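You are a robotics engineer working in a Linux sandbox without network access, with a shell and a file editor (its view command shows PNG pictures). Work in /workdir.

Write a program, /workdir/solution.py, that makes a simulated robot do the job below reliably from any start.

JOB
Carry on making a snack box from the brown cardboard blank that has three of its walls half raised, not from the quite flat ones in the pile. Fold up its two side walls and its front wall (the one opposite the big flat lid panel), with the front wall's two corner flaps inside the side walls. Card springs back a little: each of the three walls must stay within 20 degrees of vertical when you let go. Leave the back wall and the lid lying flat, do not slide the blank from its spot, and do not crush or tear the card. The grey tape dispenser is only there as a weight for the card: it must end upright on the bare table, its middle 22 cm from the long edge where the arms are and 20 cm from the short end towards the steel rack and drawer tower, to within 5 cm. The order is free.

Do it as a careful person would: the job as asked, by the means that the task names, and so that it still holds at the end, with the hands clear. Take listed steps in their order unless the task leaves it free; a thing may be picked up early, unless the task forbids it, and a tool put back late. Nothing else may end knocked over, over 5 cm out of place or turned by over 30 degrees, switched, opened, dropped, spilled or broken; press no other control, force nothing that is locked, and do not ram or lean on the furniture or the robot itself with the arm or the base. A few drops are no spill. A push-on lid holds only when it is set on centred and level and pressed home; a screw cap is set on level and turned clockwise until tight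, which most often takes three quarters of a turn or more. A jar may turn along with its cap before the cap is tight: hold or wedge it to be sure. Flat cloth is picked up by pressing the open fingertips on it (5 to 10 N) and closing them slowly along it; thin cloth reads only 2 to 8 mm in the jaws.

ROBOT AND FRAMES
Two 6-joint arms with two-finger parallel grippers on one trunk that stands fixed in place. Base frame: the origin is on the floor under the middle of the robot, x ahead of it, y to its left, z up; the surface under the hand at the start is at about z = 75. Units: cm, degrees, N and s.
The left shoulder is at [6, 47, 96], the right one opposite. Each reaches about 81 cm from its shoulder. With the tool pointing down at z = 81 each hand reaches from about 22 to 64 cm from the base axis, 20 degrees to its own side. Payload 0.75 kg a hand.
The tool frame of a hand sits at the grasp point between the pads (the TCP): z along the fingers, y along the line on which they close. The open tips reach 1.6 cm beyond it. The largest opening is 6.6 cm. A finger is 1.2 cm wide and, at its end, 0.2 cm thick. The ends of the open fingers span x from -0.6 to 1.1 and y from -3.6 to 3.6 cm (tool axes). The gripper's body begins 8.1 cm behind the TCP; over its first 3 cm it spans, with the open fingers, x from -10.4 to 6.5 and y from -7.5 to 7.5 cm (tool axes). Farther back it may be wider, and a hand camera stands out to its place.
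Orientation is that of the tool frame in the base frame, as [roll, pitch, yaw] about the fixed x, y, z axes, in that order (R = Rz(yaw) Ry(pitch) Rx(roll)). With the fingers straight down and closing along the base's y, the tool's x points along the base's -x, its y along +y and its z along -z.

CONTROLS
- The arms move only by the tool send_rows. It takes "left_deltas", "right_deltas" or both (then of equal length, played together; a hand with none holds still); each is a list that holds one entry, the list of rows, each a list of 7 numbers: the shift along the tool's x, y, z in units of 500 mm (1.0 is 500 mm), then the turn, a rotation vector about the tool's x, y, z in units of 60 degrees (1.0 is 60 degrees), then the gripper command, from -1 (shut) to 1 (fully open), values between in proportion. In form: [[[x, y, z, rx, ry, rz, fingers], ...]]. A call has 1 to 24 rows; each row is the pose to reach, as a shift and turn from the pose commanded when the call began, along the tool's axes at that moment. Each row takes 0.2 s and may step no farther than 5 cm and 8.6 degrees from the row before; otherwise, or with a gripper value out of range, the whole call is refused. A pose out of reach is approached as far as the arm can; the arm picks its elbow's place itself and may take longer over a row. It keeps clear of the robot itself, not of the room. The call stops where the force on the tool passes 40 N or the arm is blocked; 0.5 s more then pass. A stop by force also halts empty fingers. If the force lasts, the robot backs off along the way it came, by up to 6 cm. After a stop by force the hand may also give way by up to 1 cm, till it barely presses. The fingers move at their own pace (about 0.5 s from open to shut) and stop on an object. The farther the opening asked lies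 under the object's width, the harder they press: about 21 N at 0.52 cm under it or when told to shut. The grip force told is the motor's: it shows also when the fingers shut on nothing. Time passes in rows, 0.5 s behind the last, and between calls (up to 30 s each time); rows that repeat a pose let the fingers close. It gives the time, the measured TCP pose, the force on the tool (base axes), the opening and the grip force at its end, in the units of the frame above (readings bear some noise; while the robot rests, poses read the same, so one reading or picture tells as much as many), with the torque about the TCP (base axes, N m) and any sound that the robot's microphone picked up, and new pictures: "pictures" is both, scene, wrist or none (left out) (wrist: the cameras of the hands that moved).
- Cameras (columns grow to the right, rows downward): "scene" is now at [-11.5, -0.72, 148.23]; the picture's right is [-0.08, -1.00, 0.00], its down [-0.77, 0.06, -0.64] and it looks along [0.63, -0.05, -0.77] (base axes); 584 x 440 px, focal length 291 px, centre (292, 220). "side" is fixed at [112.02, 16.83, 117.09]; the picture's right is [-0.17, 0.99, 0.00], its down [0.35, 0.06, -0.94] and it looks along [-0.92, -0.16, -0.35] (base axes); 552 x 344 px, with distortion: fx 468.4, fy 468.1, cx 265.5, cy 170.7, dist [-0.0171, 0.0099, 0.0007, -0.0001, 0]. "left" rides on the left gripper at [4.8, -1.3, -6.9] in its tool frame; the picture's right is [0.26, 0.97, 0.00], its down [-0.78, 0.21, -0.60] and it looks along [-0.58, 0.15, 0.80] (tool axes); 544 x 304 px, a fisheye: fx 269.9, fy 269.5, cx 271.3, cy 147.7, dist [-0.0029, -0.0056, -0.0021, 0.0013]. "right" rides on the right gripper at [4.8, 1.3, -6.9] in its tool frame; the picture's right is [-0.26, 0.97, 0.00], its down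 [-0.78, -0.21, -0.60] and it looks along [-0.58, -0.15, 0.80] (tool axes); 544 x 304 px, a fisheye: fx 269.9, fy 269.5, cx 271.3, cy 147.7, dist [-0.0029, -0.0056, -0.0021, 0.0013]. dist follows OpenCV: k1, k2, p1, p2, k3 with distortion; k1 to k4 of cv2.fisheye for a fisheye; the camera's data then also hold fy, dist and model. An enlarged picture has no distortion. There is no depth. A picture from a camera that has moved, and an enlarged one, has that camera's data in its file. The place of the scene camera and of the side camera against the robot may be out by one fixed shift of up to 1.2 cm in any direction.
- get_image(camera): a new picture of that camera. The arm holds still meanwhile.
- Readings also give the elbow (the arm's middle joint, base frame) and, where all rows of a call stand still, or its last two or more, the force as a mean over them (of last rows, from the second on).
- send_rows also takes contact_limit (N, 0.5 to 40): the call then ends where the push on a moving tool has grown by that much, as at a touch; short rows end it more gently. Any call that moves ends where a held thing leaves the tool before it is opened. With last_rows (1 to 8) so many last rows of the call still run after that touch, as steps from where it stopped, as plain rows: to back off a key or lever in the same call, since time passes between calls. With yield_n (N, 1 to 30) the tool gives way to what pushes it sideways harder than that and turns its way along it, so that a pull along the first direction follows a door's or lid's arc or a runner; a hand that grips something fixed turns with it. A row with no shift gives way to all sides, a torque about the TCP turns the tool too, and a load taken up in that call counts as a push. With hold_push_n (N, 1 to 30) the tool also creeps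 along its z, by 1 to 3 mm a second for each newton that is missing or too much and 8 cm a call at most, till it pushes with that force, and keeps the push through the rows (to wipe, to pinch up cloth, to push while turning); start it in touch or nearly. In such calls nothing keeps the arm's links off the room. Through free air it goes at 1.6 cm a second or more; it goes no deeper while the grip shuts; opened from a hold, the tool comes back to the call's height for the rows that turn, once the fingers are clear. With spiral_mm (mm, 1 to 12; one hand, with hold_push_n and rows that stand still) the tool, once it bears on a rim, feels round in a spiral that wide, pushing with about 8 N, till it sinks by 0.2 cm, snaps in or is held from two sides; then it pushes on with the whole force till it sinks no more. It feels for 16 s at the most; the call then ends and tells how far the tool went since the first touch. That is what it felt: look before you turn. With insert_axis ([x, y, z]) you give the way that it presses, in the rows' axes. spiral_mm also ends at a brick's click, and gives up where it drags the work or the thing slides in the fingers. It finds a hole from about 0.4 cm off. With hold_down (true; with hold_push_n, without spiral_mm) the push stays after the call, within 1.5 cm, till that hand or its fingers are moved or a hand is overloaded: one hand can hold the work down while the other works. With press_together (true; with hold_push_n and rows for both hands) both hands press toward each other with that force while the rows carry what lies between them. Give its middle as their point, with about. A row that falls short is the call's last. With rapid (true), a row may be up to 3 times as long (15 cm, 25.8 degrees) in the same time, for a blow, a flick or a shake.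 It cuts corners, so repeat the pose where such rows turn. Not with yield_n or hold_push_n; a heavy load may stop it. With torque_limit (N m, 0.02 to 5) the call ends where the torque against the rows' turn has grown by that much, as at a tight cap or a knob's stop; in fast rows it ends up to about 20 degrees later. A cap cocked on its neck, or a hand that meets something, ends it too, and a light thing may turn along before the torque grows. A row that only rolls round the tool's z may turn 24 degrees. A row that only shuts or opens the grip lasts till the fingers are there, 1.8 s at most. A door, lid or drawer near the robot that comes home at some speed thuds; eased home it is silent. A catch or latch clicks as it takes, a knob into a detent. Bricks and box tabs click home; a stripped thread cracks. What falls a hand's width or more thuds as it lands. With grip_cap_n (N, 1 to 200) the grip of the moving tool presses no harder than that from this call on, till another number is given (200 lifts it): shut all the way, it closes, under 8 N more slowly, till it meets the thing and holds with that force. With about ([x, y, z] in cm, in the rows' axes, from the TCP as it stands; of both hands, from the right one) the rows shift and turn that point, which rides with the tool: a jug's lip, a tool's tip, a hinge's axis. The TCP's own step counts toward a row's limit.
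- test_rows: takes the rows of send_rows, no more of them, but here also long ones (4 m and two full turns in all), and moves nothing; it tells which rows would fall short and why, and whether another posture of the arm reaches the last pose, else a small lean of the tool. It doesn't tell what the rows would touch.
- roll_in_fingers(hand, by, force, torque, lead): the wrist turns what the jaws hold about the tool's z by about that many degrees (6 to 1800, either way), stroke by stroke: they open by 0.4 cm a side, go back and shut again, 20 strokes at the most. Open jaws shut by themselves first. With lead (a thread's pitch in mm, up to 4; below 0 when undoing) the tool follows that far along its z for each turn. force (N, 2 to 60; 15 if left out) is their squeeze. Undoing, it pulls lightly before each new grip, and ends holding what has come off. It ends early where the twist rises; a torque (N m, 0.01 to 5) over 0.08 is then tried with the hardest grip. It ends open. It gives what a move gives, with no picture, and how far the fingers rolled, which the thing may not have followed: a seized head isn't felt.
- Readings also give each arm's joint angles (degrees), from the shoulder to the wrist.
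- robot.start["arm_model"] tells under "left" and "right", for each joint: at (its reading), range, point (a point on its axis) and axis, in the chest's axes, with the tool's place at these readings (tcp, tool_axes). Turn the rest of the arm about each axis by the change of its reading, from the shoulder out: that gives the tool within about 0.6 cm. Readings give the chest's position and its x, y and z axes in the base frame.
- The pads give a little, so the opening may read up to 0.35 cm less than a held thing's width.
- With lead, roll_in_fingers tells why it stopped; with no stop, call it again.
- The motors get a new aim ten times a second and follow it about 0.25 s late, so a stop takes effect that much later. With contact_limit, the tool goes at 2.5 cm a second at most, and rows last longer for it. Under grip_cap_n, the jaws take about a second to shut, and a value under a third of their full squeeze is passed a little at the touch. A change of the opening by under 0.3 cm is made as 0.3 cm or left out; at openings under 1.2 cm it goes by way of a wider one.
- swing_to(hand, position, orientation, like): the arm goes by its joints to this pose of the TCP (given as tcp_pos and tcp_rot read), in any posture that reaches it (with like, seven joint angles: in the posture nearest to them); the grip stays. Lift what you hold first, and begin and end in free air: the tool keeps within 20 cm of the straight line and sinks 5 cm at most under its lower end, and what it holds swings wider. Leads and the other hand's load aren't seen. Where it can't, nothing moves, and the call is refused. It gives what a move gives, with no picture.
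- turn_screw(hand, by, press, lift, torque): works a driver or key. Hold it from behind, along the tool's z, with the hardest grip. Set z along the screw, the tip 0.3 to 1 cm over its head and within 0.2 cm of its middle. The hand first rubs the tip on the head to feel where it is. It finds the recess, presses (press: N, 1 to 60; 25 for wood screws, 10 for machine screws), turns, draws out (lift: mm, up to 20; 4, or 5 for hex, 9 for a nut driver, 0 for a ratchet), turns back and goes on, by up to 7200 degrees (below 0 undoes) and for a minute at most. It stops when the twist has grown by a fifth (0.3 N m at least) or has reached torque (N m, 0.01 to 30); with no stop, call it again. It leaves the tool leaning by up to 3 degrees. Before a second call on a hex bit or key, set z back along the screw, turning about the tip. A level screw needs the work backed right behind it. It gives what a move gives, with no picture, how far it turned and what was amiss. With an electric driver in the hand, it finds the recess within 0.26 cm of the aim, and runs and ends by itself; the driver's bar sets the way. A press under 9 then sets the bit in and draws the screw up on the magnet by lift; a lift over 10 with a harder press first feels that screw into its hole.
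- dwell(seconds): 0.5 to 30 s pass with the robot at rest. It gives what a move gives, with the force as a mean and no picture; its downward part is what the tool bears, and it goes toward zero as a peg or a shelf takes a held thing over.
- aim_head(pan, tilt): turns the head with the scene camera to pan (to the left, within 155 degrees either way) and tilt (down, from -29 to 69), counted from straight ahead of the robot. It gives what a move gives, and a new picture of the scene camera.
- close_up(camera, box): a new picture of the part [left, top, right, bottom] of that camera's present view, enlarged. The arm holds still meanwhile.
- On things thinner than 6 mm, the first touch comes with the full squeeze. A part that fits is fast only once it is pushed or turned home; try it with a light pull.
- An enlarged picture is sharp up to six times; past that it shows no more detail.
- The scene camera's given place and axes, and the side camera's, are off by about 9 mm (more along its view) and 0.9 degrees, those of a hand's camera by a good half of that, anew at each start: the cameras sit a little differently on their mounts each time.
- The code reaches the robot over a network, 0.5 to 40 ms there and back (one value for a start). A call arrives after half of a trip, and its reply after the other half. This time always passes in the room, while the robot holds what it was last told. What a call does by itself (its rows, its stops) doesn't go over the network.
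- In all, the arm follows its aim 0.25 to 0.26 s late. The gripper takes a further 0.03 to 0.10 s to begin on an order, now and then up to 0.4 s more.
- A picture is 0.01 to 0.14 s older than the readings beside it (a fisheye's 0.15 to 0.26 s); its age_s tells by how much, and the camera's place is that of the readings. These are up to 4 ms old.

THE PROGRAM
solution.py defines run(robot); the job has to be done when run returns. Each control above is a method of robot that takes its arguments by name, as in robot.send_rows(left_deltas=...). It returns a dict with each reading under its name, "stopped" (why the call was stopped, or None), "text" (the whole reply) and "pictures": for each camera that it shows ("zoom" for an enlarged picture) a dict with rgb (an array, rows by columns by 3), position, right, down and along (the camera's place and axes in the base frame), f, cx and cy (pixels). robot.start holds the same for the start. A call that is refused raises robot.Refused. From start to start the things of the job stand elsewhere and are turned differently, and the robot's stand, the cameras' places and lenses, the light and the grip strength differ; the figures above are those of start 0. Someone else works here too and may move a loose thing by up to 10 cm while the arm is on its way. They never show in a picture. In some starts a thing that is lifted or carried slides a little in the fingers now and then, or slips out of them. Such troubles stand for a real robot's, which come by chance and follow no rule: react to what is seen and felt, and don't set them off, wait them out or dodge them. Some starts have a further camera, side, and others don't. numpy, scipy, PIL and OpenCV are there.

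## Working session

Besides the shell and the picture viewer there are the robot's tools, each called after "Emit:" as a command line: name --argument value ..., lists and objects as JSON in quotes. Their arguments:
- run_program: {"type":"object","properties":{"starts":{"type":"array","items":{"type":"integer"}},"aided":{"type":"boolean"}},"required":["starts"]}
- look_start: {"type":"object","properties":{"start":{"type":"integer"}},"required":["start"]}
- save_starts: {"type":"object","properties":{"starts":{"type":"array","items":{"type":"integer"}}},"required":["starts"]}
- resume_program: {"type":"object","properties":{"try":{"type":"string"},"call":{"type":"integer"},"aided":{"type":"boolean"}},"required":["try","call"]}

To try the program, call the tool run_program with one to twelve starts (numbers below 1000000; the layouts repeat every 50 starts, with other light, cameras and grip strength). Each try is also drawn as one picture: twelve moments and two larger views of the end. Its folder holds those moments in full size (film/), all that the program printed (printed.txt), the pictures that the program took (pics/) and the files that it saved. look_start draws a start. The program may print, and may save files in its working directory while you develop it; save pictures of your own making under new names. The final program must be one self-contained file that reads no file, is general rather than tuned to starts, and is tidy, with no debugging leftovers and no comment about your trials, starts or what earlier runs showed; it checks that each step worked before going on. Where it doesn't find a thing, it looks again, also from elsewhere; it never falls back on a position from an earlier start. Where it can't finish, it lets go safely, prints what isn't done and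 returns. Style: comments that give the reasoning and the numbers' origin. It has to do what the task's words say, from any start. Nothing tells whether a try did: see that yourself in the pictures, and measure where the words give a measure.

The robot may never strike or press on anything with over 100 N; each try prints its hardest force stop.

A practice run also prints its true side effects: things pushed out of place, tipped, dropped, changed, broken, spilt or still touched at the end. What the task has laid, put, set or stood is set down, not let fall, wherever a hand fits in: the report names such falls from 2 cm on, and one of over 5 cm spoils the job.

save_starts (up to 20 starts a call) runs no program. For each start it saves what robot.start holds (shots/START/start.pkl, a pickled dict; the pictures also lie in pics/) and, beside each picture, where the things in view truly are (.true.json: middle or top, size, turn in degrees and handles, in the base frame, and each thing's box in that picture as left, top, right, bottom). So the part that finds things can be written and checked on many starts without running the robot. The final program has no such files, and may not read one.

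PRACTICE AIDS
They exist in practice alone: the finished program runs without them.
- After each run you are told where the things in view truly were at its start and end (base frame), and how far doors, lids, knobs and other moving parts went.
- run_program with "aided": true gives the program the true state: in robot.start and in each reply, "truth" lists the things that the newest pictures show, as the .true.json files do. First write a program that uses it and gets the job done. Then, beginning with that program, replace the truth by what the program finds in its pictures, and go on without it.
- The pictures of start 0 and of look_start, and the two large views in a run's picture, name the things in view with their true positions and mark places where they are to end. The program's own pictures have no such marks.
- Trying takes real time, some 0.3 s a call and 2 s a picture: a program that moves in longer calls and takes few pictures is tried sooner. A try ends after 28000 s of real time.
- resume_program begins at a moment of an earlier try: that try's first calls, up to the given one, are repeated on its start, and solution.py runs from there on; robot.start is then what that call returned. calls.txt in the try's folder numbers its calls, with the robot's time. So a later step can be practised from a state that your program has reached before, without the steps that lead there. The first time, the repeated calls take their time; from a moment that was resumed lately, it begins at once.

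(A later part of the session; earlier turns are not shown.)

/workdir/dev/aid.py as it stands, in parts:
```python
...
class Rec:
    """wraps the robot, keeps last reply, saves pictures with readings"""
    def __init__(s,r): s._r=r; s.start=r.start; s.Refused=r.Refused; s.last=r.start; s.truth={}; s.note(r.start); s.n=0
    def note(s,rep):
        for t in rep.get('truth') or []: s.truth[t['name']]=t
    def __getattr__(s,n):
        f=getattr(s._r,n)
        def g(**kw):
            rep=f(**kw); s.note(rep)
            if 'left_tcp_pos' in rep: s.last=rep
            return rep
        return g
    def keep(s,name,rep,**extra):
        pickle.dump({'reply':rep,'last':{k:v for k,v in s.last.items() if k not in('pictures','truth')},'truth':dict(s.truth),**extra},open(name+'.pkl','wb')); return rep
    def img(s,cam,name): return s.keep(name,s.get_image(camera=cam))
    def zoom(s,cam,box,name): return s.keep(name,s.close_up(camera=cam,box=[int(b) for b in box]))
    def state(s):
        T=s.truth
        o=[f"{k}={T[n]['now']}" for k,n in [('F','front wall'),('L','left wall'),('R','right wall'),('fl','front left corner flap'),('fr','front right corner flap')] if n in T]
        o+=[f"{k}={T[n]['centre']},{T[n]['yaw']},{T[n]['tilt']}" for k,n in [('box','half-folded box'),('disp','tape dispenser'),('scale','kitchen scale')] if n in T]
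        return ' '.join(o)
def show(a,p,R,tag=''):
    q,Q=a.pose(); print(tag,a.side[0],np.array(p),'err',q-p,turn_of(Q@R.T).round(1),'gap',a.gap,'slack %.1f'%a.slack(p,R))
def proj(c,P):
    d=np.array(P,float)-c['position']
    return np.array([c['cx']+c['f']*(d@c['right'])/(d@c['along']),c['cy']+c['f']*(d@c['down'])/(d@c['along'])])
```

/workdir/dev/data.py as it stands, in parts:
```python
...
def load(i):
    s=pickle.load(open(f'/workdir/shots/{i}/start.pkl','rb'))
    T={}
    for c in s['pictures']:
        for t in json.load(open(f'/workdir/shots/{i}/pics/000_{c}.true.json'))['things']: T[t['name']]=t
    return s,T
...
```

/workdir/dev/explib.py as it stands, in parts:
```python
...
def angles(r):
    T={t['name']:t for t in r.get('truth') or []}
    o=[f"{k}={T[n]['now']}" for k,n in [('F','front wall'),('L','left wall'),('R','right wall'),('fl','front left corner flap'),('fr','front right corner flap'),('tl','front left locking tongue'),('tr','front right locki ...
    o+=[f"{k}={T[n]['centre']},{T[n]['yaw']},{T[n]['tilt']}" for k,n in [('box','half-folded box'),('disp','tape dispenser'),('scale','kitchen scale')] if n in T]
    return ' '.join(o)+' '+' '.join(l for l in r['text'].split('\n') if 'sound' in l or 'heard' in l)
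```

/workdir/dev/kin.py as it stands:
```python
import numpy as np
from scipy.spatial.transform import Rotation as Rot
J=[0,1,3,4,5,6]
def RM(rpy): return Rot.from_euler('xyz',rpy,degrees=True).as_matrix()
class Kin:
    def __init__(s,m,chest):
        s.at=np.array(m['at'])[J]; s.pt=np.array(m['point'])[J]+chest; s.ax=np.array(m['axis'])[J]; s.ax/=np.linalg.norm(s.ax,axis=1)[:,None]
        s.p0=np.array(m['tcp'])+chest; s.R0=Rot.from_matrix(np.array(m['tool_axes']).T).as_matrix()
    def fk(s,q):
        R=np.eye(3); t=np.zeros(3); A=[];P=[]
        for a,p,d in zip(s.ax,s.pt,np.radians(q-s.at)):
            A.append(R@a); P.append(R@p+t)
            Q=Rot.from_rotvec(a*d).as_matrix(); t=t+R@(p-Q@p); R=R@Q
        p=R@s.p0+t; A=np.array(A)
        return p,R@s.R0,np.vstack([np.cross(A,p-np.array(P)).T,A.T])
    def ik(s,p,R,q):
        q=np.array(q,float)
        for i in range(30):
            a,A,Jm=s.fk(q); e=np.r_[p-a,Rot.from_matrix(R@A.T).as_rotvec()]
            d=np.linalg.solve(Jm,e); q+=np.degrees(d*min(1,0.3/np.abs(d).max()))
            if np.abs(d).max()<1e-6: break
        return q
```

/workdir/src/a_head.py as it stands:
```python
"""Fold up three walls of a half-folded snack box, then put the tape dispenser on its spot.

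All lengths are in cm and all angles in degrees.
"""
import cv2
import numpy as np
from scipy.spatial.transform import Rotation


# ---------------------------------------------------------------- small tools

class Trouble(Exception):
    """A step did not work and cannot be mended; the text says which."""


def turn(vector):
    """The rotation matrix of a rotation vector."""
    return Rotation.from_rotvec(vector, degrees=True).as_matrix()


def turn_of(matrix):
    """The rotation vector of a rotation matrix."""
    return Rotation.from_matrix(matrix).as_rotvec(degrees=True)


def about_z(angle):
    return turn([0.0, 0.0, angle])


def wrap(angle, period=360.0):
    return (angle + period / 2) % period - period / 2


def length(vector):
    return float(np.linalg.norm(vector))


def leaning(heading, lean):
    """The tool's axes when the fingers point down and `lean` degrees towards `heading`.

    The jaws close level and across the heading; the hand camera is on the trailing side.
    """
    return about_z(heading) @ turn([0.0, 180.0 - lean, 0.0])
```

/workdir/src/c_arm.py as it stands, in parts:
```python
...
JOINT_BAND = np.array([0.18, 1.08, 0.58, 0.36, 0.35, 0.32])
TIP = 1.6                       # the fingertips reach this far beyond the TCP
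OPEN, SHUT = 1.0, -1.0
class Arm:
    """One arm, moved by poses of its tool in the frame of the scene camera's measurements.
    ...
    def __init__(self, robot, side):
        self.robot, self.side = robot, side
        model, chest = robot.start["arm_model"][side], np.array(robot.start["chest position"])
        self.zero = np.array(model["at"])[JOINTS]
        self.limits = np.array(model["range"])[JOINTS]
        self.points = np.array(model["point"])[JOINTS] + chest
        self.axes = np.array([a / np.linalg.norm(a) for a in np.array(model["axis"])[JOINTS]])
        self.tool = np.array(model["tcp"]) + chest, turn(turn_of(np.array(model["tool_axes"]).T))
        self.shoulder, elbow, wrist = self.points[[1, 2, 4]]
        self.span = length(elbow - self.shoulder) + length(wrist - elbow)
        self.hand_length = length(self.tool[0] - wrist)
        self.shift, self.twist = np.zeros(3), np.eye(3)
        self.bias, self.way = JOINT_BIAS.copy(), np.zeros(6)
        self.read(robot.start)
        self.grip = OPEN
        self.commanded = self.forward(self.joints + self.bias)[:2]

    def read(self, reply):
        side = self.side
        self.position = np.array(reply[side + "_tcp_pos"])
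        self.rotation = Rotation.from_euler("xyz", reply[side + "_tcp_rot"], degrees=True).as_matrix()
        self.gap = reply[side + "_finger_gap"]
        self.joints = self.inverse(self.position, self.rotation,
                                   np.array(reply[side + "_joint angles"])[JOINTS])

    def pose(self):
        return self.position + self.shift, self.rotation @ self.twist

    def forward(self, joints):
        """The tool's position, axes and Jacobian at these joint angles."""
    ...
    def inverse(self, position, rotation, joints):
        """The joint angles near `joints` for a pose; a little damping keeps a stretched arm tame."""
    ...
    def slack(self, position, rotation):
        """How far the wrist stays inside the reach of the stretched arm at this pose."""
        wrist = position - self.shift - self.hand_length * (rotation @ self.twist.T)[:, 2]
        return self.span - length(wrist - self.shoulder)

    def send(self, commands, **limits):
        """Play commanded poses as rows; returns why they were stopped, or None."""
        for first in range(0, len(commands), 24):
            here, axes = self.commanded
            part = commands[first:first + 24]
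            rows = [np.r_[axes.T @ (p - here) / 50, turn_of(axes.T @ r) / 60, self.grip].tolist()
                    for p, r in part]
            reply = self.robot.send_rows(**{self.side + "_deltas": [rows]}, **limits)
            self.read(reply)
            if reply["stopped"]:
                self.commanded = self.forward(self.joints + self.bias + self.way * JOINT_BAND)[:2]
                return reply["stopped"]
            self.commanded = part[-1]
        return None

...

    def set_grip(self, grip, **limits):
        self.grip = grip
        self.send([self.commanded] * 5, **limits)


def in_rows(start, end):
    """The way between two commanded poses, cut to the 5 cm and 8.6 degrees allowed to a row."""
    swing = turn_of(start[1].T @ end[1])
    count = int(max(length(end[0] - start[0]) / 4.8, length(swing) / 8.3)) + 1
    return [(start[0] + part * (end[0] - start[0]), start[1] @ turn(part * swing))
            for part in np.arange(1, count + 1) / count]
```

View /workdir/view/a.png

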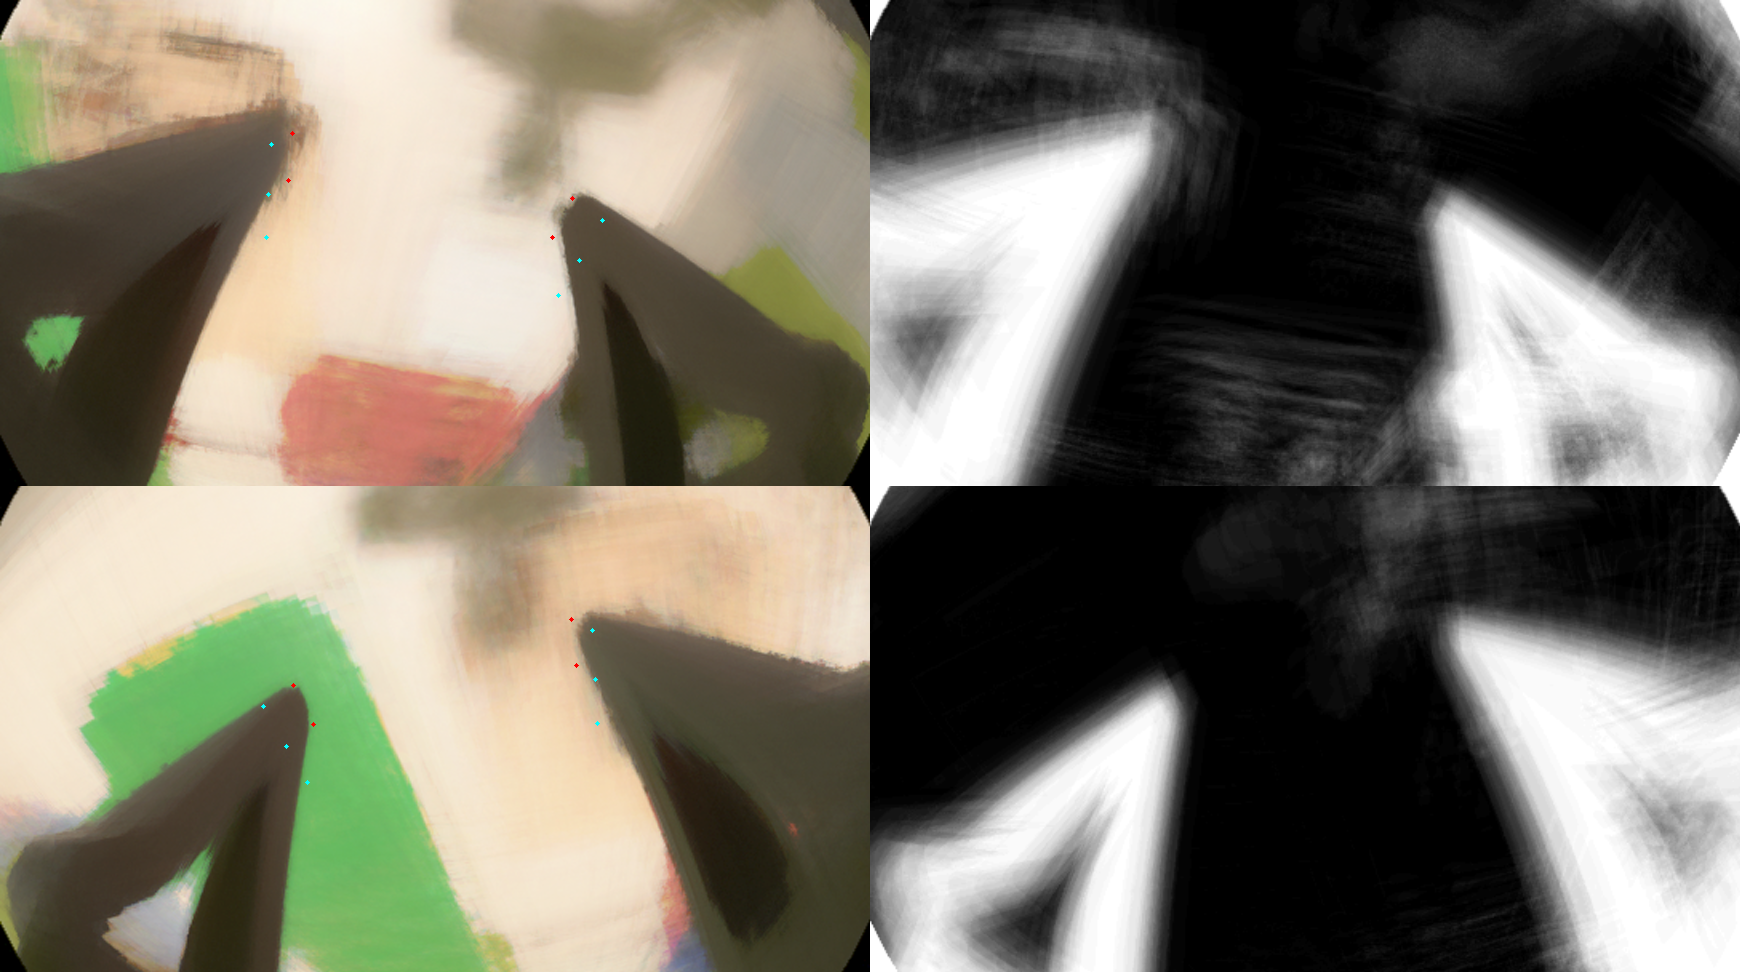

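```bash
cd /workdir; python3 - <<'E'
import sys,pickle; sys.path.insert(0,'/workdir/dev')
from kin import *
np.set_printoptions(suppress=True,precision=3,linewidth=200)
s=pickle.load(open('shots/0/start.pkl','rb')); K=Kin(s['arm_model']['right'],np.array(s['chest position']))
for n,e in(('h0d',[-0.66,-0.52,-3.04,-1.4,2.2,0]),('h1d',[-0.38,-0.26,-2.33,-1.6,1.8,.1]),('h3d',[-.55,-.62,-3.75,-2.3,2.3,-.3])):
    l=pickle.load(open(f'runs/009_start0/{n}.pkl','rb'))['last']; q=np.array(l['right_joint angles'])[J]
    p,R,Jm=K.fk(q); e=np.array(e); e[3:]=np.radians(e[3:]); dq=np.degrees(np.linalg.solve(Jm,e)); lev=-np.radians(Jm[2])
    print(dq,lev,dq/lev)
E
python3 - <<'E'
import re
p='/workdir/src/c_arm.py'; s=open(p).read()
s=s.replace("""TIP = 1.6 ""","""# The dispenser's weight turns each joint by this much per cm that a degree of it lifts the TCP.
JOINT_SAG = np.array([0.0, 2.2, 1.0, 1.0, 2.0, 0.0])
TIP = 1.6 """)
s=s.replace("""        self.read(robot.start)
""","""        self.load = 0.0             # the part of the dispenser's weight that the hand bears
        self.read(robot.start)
""")
old=s[s.index("    def send(self"):s.index("    def set_grip")]
new='''    def command_for(self, joints):
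        """The pose to command so that the joints come to rest at these angles."""
        sag = self.load * JOINT_SAG * self.forward(joints)[2][2]
        return self.forward(joints + self.bias + self.way * JOINT_BAND + sag)[:2]

    def send(self, commands, **limits):
        """Play commanded poses as rows; returns why they were stopped, or None."""
        for first in range(0, len(commands), 24):
            here, axes = self.commanded
            part = commands[first:first + 24]
            rows = [np.r_[axes.T @ (p - here) / 50, turn_of(axes.T @ r) / 60, self.grip].tolist()
                    for p, r in part]
            reply = self.robot.send_rows(**{self.side + "_deltas": [rows]}, **limits)
            self.read(reply)
            if reply["stopped"]:
                self.commanded = self.position, self.rotation       # a stop sets it so
                return reply["stopped"]
            self.commanded = part[-1]
        return None

    def move(self, position, rotation=None, step=2.5, learn=True, load=None, **limits):
        """Go straight to a pose, each joint commanded ahead by what it is going to lag.

        `learn` is for free air: what the joints then miss is taken into their bias.
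        `load` is the part of the weight that the hand is to bear at the end.
        """
        position = np.asarray(position, float) - self.shift
        rotation = self.rotation if rotation is None else rotation @ self.twist.T
        swing = turn_of(self.rotation.T @ rotation)
        more = 0.0 if load is None else load - self.load
        count = int(np.ceil(max(1.0, length(position - self.position) / step,
                                length(swing) / max(2 * step, 2.0), 5 * abs(more))))
        joints, commands = self.joints, []
        for part in np.arange(1, count + 1) / count:
            aim = self.inverse(self.position + part * (position - self.position),
                               self.rotation @ turn(part * swing), joints)
            self.way = np.where(np.abs(aim - joints) > 0.1 / count, np.sign(aim - joints), self.way)
            self.load += more / count
            joints = aim
            commands += in_rows(commands[-1] if commands else self.commanded, self.command_for(aim))
        before = self.joints
        # Two rows on the spot let the soft joints come to rest before they are read.
        stopped = self.send(commands + commands[-1:] * 2, **limits)
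        LOG.append(dict(side=self.side, aim=joints, got=self.joints, before=before, bias=self.bias.copy(), way=self.way, load=self.load, lever=self.forward(joints)[2][2], learn=learn, stopped=stopped, err=self.position - position, t=self.robot.last["time_s"], force=self.robot.last[self.side + "_force"], slack=self.slack(*self.pose()), step=step))  # DEV
        if learn and not stopped:
            self.bias += 0.7 * np.clip(joints - self.joints, -1.5, 1.5)
        return stopped

    def go(self, position, rotation=None, step=2.5, within=None):
        """A move through free air; with `within` it is mended till the TCP is that near."""
        rotation = self.pose()[1] if rotation is None else rotation
        stops = 0
        for _ in range(5):
            stopped = self.move(position, rotation, step)
            if stopped:
                stops += 1
                print("stopped", stopped)  # DEV
                if stops > 2:
                    raise Trouble(f"the {self.side} arm was stopped: {stopped}")
            elif within is None or length(self.pose()[0] - position) < within:
                break

'''
s=s.replace(old,new)
open(p,'w').write(s)
E
cat > dev/e5.py <<'E'
LOG=[]
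TABLE=75.0
UP=np.array([0,0,1.0])
def place(pose,pts): return np.asarray(pts,float)@about_z(pose[2]).T+[pose[0],pose[1],TABLE]
def way(a): return about_z(a)[:,0]
WALLS={'front':(180,6.0,7.0),'right':(-90,8.0,6.6),'left':(90,8.0,6.6)}
def lean_for(arm,point,heading,least,most,want=6):
    for lean in np.arange(least,most+1,5):
        R=leaning(heading,lean)
        if arm.slack(point-TIP*R[:,2],R)>=want: break
    return R
def run(robot):
    try: job(robot)
    finally: pickle.dump(LOG,open('log.pkl','wb'))
def job(robot):
    r=Rec(robot); A={h:Arm(r,h) for h in('left','right')}; L,Ra=A['left'],A['right']
    def park(a):
        p,R=a.pose()
        if p[2]<90: a.go([p[0],p[1],91] ,R) if a.slack(np.array([p[0],p[1],91]),R)>4 else a.go(p+[0,0,91-p[2]]+0.08*np.r_[(a.shoulder-p)[:2],0],R)
        a.go([30,38 if a is L else -38,100],leaning(0,0),step=3.5)
    def T(n):
        t=r.truth[n]; return np.array([t['centre'][0],t['centre'][1],wrap(t['yaw']+{'half-folded box':180,'kitchen scale':90}.get(n,0))])
    park(L); park(Ra)
    cam=r.keep('scene',r.aim_head(pan=3,tilt=52))['pictures']['scene']
    def zoom(name,pts,m=4):
        uv=np.array([proj(cam,p) for p in pts]); r.zoom('scene',[*(uv.min(0)-m),*(uv.max(0)+m)],name)
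    def rect(x0,x1,y0,y1): return [[x,y,z] for x in(x0,x1) for y in(y0,y1) for z in(0,3)]
    zoom('wide0',place([0,0,0],rect(20,85,-35,48)))
    B=T('half-folded box'); B0=B.copy()
    zoom('blank0',place(B,rect(-11,31,-15,15))); zoom('table0',place(B,rect(-28,28,8,50)))
    G=place(B,[-3,26,0])
    def look(a,p,R,name):
        a.go(p,R); r.img(a.side,name)
    for name,a,head in(('front',Ra,25),('right',Ra,60),('left',L,-65)):
        B=T('half-folded box'); out,dist,h=WALLS[name]; o=way(B[2]+out); hinge=place(B,[0,0,0])+dist*o
        if name=='front': look(a,place(B,[-11,-2,15]),leaning(10,10),'look_front')
        if name=='right': look(a,place(B,[-6,-13,14]),leaning(50,15),'look_right')
        if name=='left':
            p=place(B,[-6,15,14]); look(a,p,lean_for(a,p,-55,15,40,4),'look_left')
        phi=np.radians(88); end=hinge+5.1*(np.cos(phi)*o+np.sin(phi)*UP); R=lean_for(a,end,head,25,50)
        corners=np.array([[x,y,TIP] for x in(-.5,.5) for y in(-.2,.2)])@R.T; c=corners[np.argmin(corners@o)]
        start=hinge+6.5*o+3.6*UP-c; end=end-c
        a.grip=SHUT; a.go(start+5*UP,R); a.go(start,R,within=0.3)
        a.go(end+0.2*(start-end),R,step=0.7); a.move(end,R,step=0.3,learn=False); show(a,end,R,name); print('  pushed',r.state())
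        a.go(end+3*o,R,step=1); a.go(end+4*o+6*UP,R); a.grip=OPEN
        park(a); zoom('blank_'+name,place(B,rect(-11,31,-15,15))); print('  free',r.state())
    def pick(a,name,flip):
        D=T('tape dispenser'); head=wrap(D[2]+180*flip); tip=place(D,[1.8 if flip else 1.4,0,5.9 if flip else 5.7]); R=lean_for(a,tip+8*UP,head,20,45,5); p=tip-TIP*R[:,2]
        look(a,p-7*way(head)+9*UP,R,name+'_far')
        D=T('tape dispenser'); tip2=place(D,[1.8 if flip else 1.4,0,5.9 if flip else 5.7]); print('  moved',tip2-tip); p=p+tip2-tip
        a.go(p+3*UP,R,within=0.2); r.img(a.side,name+'_near'); a.move(p,R,step=0.5,learn=False); show(a,p,R,name)
        a.set_grip(SHUT); print('  gap',a.gap,r.state()[40:])
        a.move(p+0.5*UP,R,step=0.3,learn=False,load=1); show(a,p+.5*UP,R,'load'); print('  ',r.state()[40:])
        a.go(p+2*UP,R,step=0.5); show(a,p+2*UP,R,'up'); print('  ',r.state()[40:]); r.img(a.side,name+'_held')
        return D,p,R
    def held(H,pose,z):
        D,p,R=H; Q=about_z(pose[2]-D[2]); return place(pose,[0,0,z])+Q@(p-place(D,[0,0,0])),Q@R
    def put(a,H,pose,name):
        a.go(*held(H,pose,1.5),step=1,within=0.3); r.img(a.side,name+'_over'); print('  over',a.gap,r.state()[40:])
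        p,R=held(H,pose,-0.2); a.move(p,R,step=0.3,learn=False); show(a,p,R,'down')
        a.move(p,R,step=0.3,learn=False,load=0); show(a,p,R,'unload'); a.set_grip(OPEN); a.go(p+5*UP,R,step=1); r.img(a.side,name+'_after'); print('  put',pose,r.state()[40:])
    H=pick(Ra,'pick1',0); D=H[0]
    Ra.go(*held(H,D+[-1,-1,0],9.5),step=1); print('  top',Ra.gap,r.state()[40:])
    M=np.array([B0[0]-16,np.clip(B0[1],-6,6),90.])
    Ra.go(*held(H,M,9.5),step=1.5); put(Ra,H,M,'put1'); park(Ra)
    zoom('wide1',place([0,0,0],rect(20,85,-35,48))); zoom('disp1',place(M,rect(-10,10,-8,8)),6); zoom('table1',place(B,rect(-28,28,8,50)))
    def plan():
        S=T('kitchen scale'); best=None
        for out,half in((180,11),(-90,8.5)):
            n=way(S[2]+out); need=half+2.9+0.8-n@(G-place(S,[0,0,0]))
            if best is None or need<best[0]: best=need,n,S[2]+out
        return S,*best
    S0,need,n,out=plan(); print('need',need,out)
    if need>3:
        face=G+(need-3.7)*n+0.9*UP; head=0 if abs(wrap(out-180))<45 else 0
        R=lean_for(L,face,head,15,45)
        look(L,face+2*n-6*way(head)+11*UP,R,'look_scale')
        corners=np.array([[x,y,TIP] for x in(-.5,.5) for y in(-.2,.2)])@R.T; c=corners[np.argmin(corners@n)]
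        L.grip=SHUT; L.go(face+2.5*n+4*UP-c,R); L.go(face+2.5*n-c,R,within=0.2,step=1)
        e=face-need/2*n-c; L.move(e,R,step=0.3,learn=False); show(L,e,R,'scale'); L.go(e+2*n,R,step=1); L.go(e+2*n+8*UP,R); L.grip=OPEN; park(L)
        zoom('table2',place(B,rect(-28,28,8,50)))
        S,need,n,out=plan(); print('need',need,S-S0)
    H=pick(L,'pick2',1); D=H[0]
    head=wrap(out+90+45,180)-45; yaw=head+180; F=np.r_[(G+max(need,0)*n)[:2],yaw]
    L.go(*held(H,D,3.2),step=1); L.go(*held(H,[D[0],F[1],D[2]],3.2),step=1.5); L.go(*held(H,F+np.r_[1.5*n[:2],0],3.2),step=1.5)
    L.go(*held(H,F+np.r_[1.5*n[:2],0],1.5),step=1)
    put(L,H,F,'put2'); park(L)
    zoom('wide3',place([0,0,0],rect(20,85,-35,48))); zoom('table3',place(B,rect(-28,28,8,50))); zoom('disp3',place(F,rect(-10,10,-8,8)),6); zoom('blank3',place(B,rect(-11,31,-15,15)))
    print('END',r.state(),'e',length(T('tape dispenser')[:2]-G[:2]),'d',length((T('kitchen scale')-S0)[:2]))
E
cat src/a_head.py src/c_arm.py dev/aid.py dev/e5.py > solution.py
```

```text
[-0.081  1.84   1.756  0.534 -1.079  0.17 ] [-0.     1.094  0.601  0.101  0.077  0.   ] [      inf     1.682     2.92      5.265   -13.996 29951.139]
[ 0.026  2.294 -0.435  0.277  0.48  -0.298] [-0.     1.102  0.607  0.104  0.08   0.   ] [      -inf      2.083     -0.717      2.67       6.019 -53464.068]
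[-0.009  3.465  0.05   0.115 -0.081  0.402] [-0.     1.068  0.603  0.172  0.02   0.   ] [      inf     3.244     0.083     0.665    -4.068 42957.082]
<stdin>:8: RuntimeWarning: divide by zero encountered in divide
```

```bash
cd /workdir; ls -la . src dev; cat src/a_head.py src/c_arm.py
```

```text
.:
total 60
drwxr-xr-x  9 agent agent  4096 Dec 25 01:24 .
drwxr-xr-x 22 root  root   4096 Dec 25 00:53 ..
drwxr-xr-x  2 agent agent  4096 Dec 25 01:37 dev
drwxr-xr-x  2 agent agent  4096 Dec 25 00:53 pics
drwxr-xr-x 10 agent agent  4096 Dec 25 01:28 runs
drwxr-xr-x 62 agent agent  4096 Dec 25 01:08 shots
-rw-r--r--  1 agent agent 17036 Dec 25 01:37 solution.py
drwxr-xr-x  2 agent agent  4096 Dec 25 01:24 src
drwxr-xr-x  3 agent agent  4096 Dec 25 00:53 start0
drwxr-xr-x  2 agent agent  4096 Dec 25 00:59 view

dev:
total 2356
drwxr-xr-x 2 agent agent    4096 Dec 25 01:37 .
drwxr-xr-x 9 agent agent    4096 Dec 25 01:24 ..
-rw-r--r-- 1 agent agent    1655 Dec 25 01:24 aid.py
-rw-r--r-- 1 agent agent    2158 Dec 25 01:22 cam.py
-rw-r--r-- 1 agent agent 2351583 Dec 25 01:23 cams0.pkl
-rw-r--r-- 1 agent agent     323 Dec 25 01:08 data.py
-rw-r--r-- 1 agent agent    1118 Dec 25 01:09 e1.py
-rw-r--r-- 1 agent agent    1147 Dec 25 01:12 e2.py
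-rw-r--r-- 1 agent agent    1088 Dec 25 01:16 e3.py
-rw-r--r-- 1 agent agent    1230 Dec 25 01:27 e4.py
-rw-r--r-- 1 agent agent    5918 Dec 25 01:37 e5.py
-rw-r--r-- 1 agent agent    3115 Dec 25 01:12 explib.py
-rw-r--r-- 1 agent agent    1068 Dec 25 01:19 kin.py
-rw-r--r-- 1 agent agent     486 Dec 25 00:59 mont.py

src:
total 24
drwxr-xr-x 2 agent agent 4096 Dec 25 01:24 .
drwxr-xr-x 9 agent agent 4096 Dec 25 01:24 ..
-rw-r--r-- 1 agent agent 1166 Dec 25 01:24 a_head.py
-rw-r--r-- 1 agent agent 8297 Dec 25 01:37 c_arm.py
"""Fold up three walls of a half-folded snack box, then put the tape dispenser on its spot.

All lengths are in cm and all angles in degrees.
"""
import cv2
import numpy as np
from scipy.spatial.transform import Rotation


# ---------------------------------------------------------------- small tools

class Trouble(Exception):
    """A step did not work and cannot be mended; the text says which."""


def turn(vector):
    """The rotation matrix of a rotation vector."""
    return Rotation.from_rotvec(vector, degrees=True).as_matrix()


def turn_of(matrix):
    """The rotation vector of a rotation matrix."""
    return Rotation.from_matrix(matrix).as_rotvec(degrees=True)


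def about_z(angle):
    return turn([0.0, 0.0, angle])


def wrap(angle, period=360.0):
    return (angle + period / 2) % period - period / 2


def length(vector):
    return float(np.linalg.norm(vector))


def leaning(heading, lean):
    """The tool's axes when the fingers point down and `lean` degrees towards `heading`.

    The jaws close level and across the heading; the hand camera is on the trailing side.
    """
    return about_z(heading) @ turn([0.0, 180.0 - lean, 0.0])


# ---------------------------------------------------------------- the arms

JOINTS = [0, 1, 3, 4, 5, 6]     # of the seven readings, the third is no joint
# A joint rests short of its command by a bias (gravity) and by a dead band (friction) against
# the way it last moved. Both are measured in free air; the bias is learnt anew after each move.
JOINT_BIAS = np.array([0.0, -0.45, 0.15, -0.45, -0.7, 0.6])
JOINT_BAND = np.array([0.18, 1.08, 0.58, 0.36, 0.35, 0.32])
# The dispenser's weight turns each joint by this much per cm that a degree of it lifts the TCP.
JOINT_SAG = np.array([0.0, 2.2, 1.0, 1.0, 2.0, 0.0])
TIP = 1.6                       # the fingertips reach this far beyond the TCP
OPEN, SHUT = 1.0, -1.0


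class Arm:
    """One arm, moved by poses of its tool in the frame of the scene camera's measurements.

    The readings come from the motors and are off the true hand; `shift` and `twist` hold what
    the hand camera last found that difference to be.
    """

    def __init__(self, robot, side):
        self.robot, self.side = robot, side
        model, chest = robot.start["arm_model"][side], np.array(robot.start["chest position"])
        self.zero = np.array(model["at"])[JOINTS]
        self.limits = np.array(model["range"])[JOINTS]
        self.points = np.array(model["point"])[JOINTS] + chest
        self.axes = np.array([a / np.linalg.norm(a) for a in np.array(model["axis"])[JOINTS]])
        self.tool = np.array(model["tcp"]) + chest, turn(turn_of(np.array(model["tool_axes"]).T))
        self.shoulder, elbow, wrist = self.points[[1, 2, 4]]
        self.span = length(elbow - self.shoulder) + length(wrist - elbow)
        self.hand_length = length(self.tool[0] - wrist)
        self.shift, self.twist = np.zeros(3), np.eye(3)
        self.bias, self.way = JOINT_BIAS.copy(), np.zeros(6)
        self.load = 0.0             # the part of the dispenser's weight that the hand bears
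        self.read(robot.start)
        self.grip = OPEN
        self.commanded = self.forward(self.joints + self.bias)[:2]

    def read(self, reply):
        side = self.side
        self.position = np.array(reply[side + "_tcp_pos"])
        self.rotation = Rotation.from_euler("xyz", reply[side + "_tcp_rot"], degrees=True).as_matrix()
        self.gap = reply[side + "_finger_gap"]
        self.joints = self.inverse(self.position, self.rotation,
                                   np.array(reply[side + "_joint angles"])[JOINTS])

    def pose(self):
        return self.position + self.shift, self.rotation @ self.twist

    def forward(self, joints):
        """The tool's position, axes and Jacobian at these joint angles."""
        rotation, offset, axes, points = np.eye(3), np.zeros(3), [], []
        for axis, point, angle in zip(self.axes, self.points, joints - self.zero):
            axes.append(rotation @ axis)
            points.append(rotation @ point + offset)
            step = turn(axis * angle)
            offset = offset + rotation @ (point - step @ point)
            rotation = rotation @ step
        position = rotation @ self.tool[0] + offset
        jacobian = np.vstack([np.radians(np.cross(axes, position - np.array(points)).T),
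                              np.transpose(axes)])
        return position, rotation @ self.tool[1], jacobian

    def inverse(self, position, rotation, joints):
        """The joint angles near `joints` for a pose; a little damping keeps a stretched arm tame."""
        for _ in range(30):
            here, axes, jacobian = self.forward(joints)
            miss = np.r_[position - here, turn_of(rotation @ axes.T)]
            step = np.linalg.solve(jacobian.T @ jacobian + 1e-5 * np.eye(6), jacobian.T @ miss)
            joints = joints + step * min(1.0, 15.0 / (np.abs(step).max() + 1e-9))
            joints = np.clip(joints, *self.limits.T)
            if np.abs(step).max() < 1e-3:
                break
        return joints

    def slack(self, position, rotation):
        """How far the wrist stays inside the reach of the stretched arm at this pose."""
        wrist = position - self.shift - self.hand_length * (rotation @ self.twist.T)[:, 2]
        return self.span - length(wrist - self.shoulder)

    def command_for(self, joints):
        """The pose to command so that the joints come to rest at these angles."""
        sag = self.load * JOINT_SAG * self.forward(joints)[2][2]
        return self.forward(joints + self.bias + self.way * JOINT_BAND + sag)[:2]

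    def send(self, commands, **limits):
        """Play commanded poses as rows; returns why they were stopped, or None."""
        for first in range(0, len(commands), 24):
            here, axes = self.commanded
            part = commands[first:first + 24]
            rows = [np.r_[axes.T @ (p - here) / 50, turn_of(axes.T @ r) / 60, self.grip].tolist()
                    for p, r in part]
            reply = self.robot.send_rows(**{self.side + "_deltas": [rows]}, **limits)
            self.read(reply)
            if reply["stopped"]:
                self.commanded = self.position, self.rotation       # a stop sets it so
                return reply["stopped"]
            self.commanded = part[-1]
        return None

    def move(self, position, rotation=None, step=2.5, learn=True, load=None, **limits):
        """Go straight to a pose, each joint commanded ahead by what it is going to lag.

        `learn` is for free air: what the joints then miss is taken into their bias.
        `load` is the part of the weight that the hand is to bear at the end.
        """
        position = np.asarray(position, float) - self.shift
        rotation = self.rotation if rotation is None else rotation @ self.twist.T
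        swing = turn_of(self.rotation.T @ rotation)
        more = 0.0 if load is None else load - self.load
        count = int(np.ceil(max(1.0, length(position - self.position) / step,
                                length(swing) / max(2 * step, 2.0), 5 * abs(more))))
        joints, commands = self.joints, []
        for part in np.arange(1, count + 1) / count:
            aim = self.inverse(self.position + part * (position - self.position),
                               self.rotation @ turn(part * swing), joints)
            self.way = np.where(np.abs(aim - joints) > 0.1 / count, np.sign(aim - joints), self.way)
            self.load += more / count
            joints = aim
            commands += in_rows(commands[-1] if commands else self.commanded, self.command_for(aim))
        before = self.joints
        # Two rows on the spot let the soft joints come to rest before they are read.
        stopped = self.send(commands + commands[-1:] * 2, **limits)
        LOG.append(dict(side=self.side, aim=joints, got=self.joints, before=before, bias=self.bias.copy(), way=self.way, load=self.load, lever=self.forward(joints)[2][2], learn=learn, stopped=stopped, err=self.position - position, t=self.robot.last["time_s"], force=self.robot.last[self.side + "_force"], slack=self.slack(*self.pose()), step=step))  # DEV
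        if learn and not stopped:
            self.bias += 0.7 * np.clip(joints - self.joints, -1.5, 1.5)
        return stopped

    def go(self, position, rotation=None, step=2.5, within=None):
        """A move through free air; with `within` it is mended till the TCP is that near."""
        rotation = self.pose()[1] if rotation is None else rotation
        stops = 0
        for _ in range(5):
            stopped = self.move(position, rotation, step)
            if stopped:
                stops += 1
                print("stopped", stopped)  # DEV
                if stops > 2:
                    raise Trouble(f"the {self.side} arm was stopped: {stopped}")
            elif within is None or length(self.pose()[0] - position) < within:
                break

    def set_grip(self, grip, **limits):
        self.grip = grip
        self.send([self.commanded] * 5, **limits)


def in_rows(start, end):
    """The way between two commanded poses, cut to the 5 cm and 8.6 degrees allowed to a row."""
    swing = turn_of(start[1].T @ end[1])
    count = int(max(length(end[0] - start[0]) / 4.8, length(swing) / 8.3)) + 1
    return [(start[0] + part * (end[0] - start[0]), start[1] @ turn(part * swing))
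            for part in np.arange(1, count + 1) / count]
```

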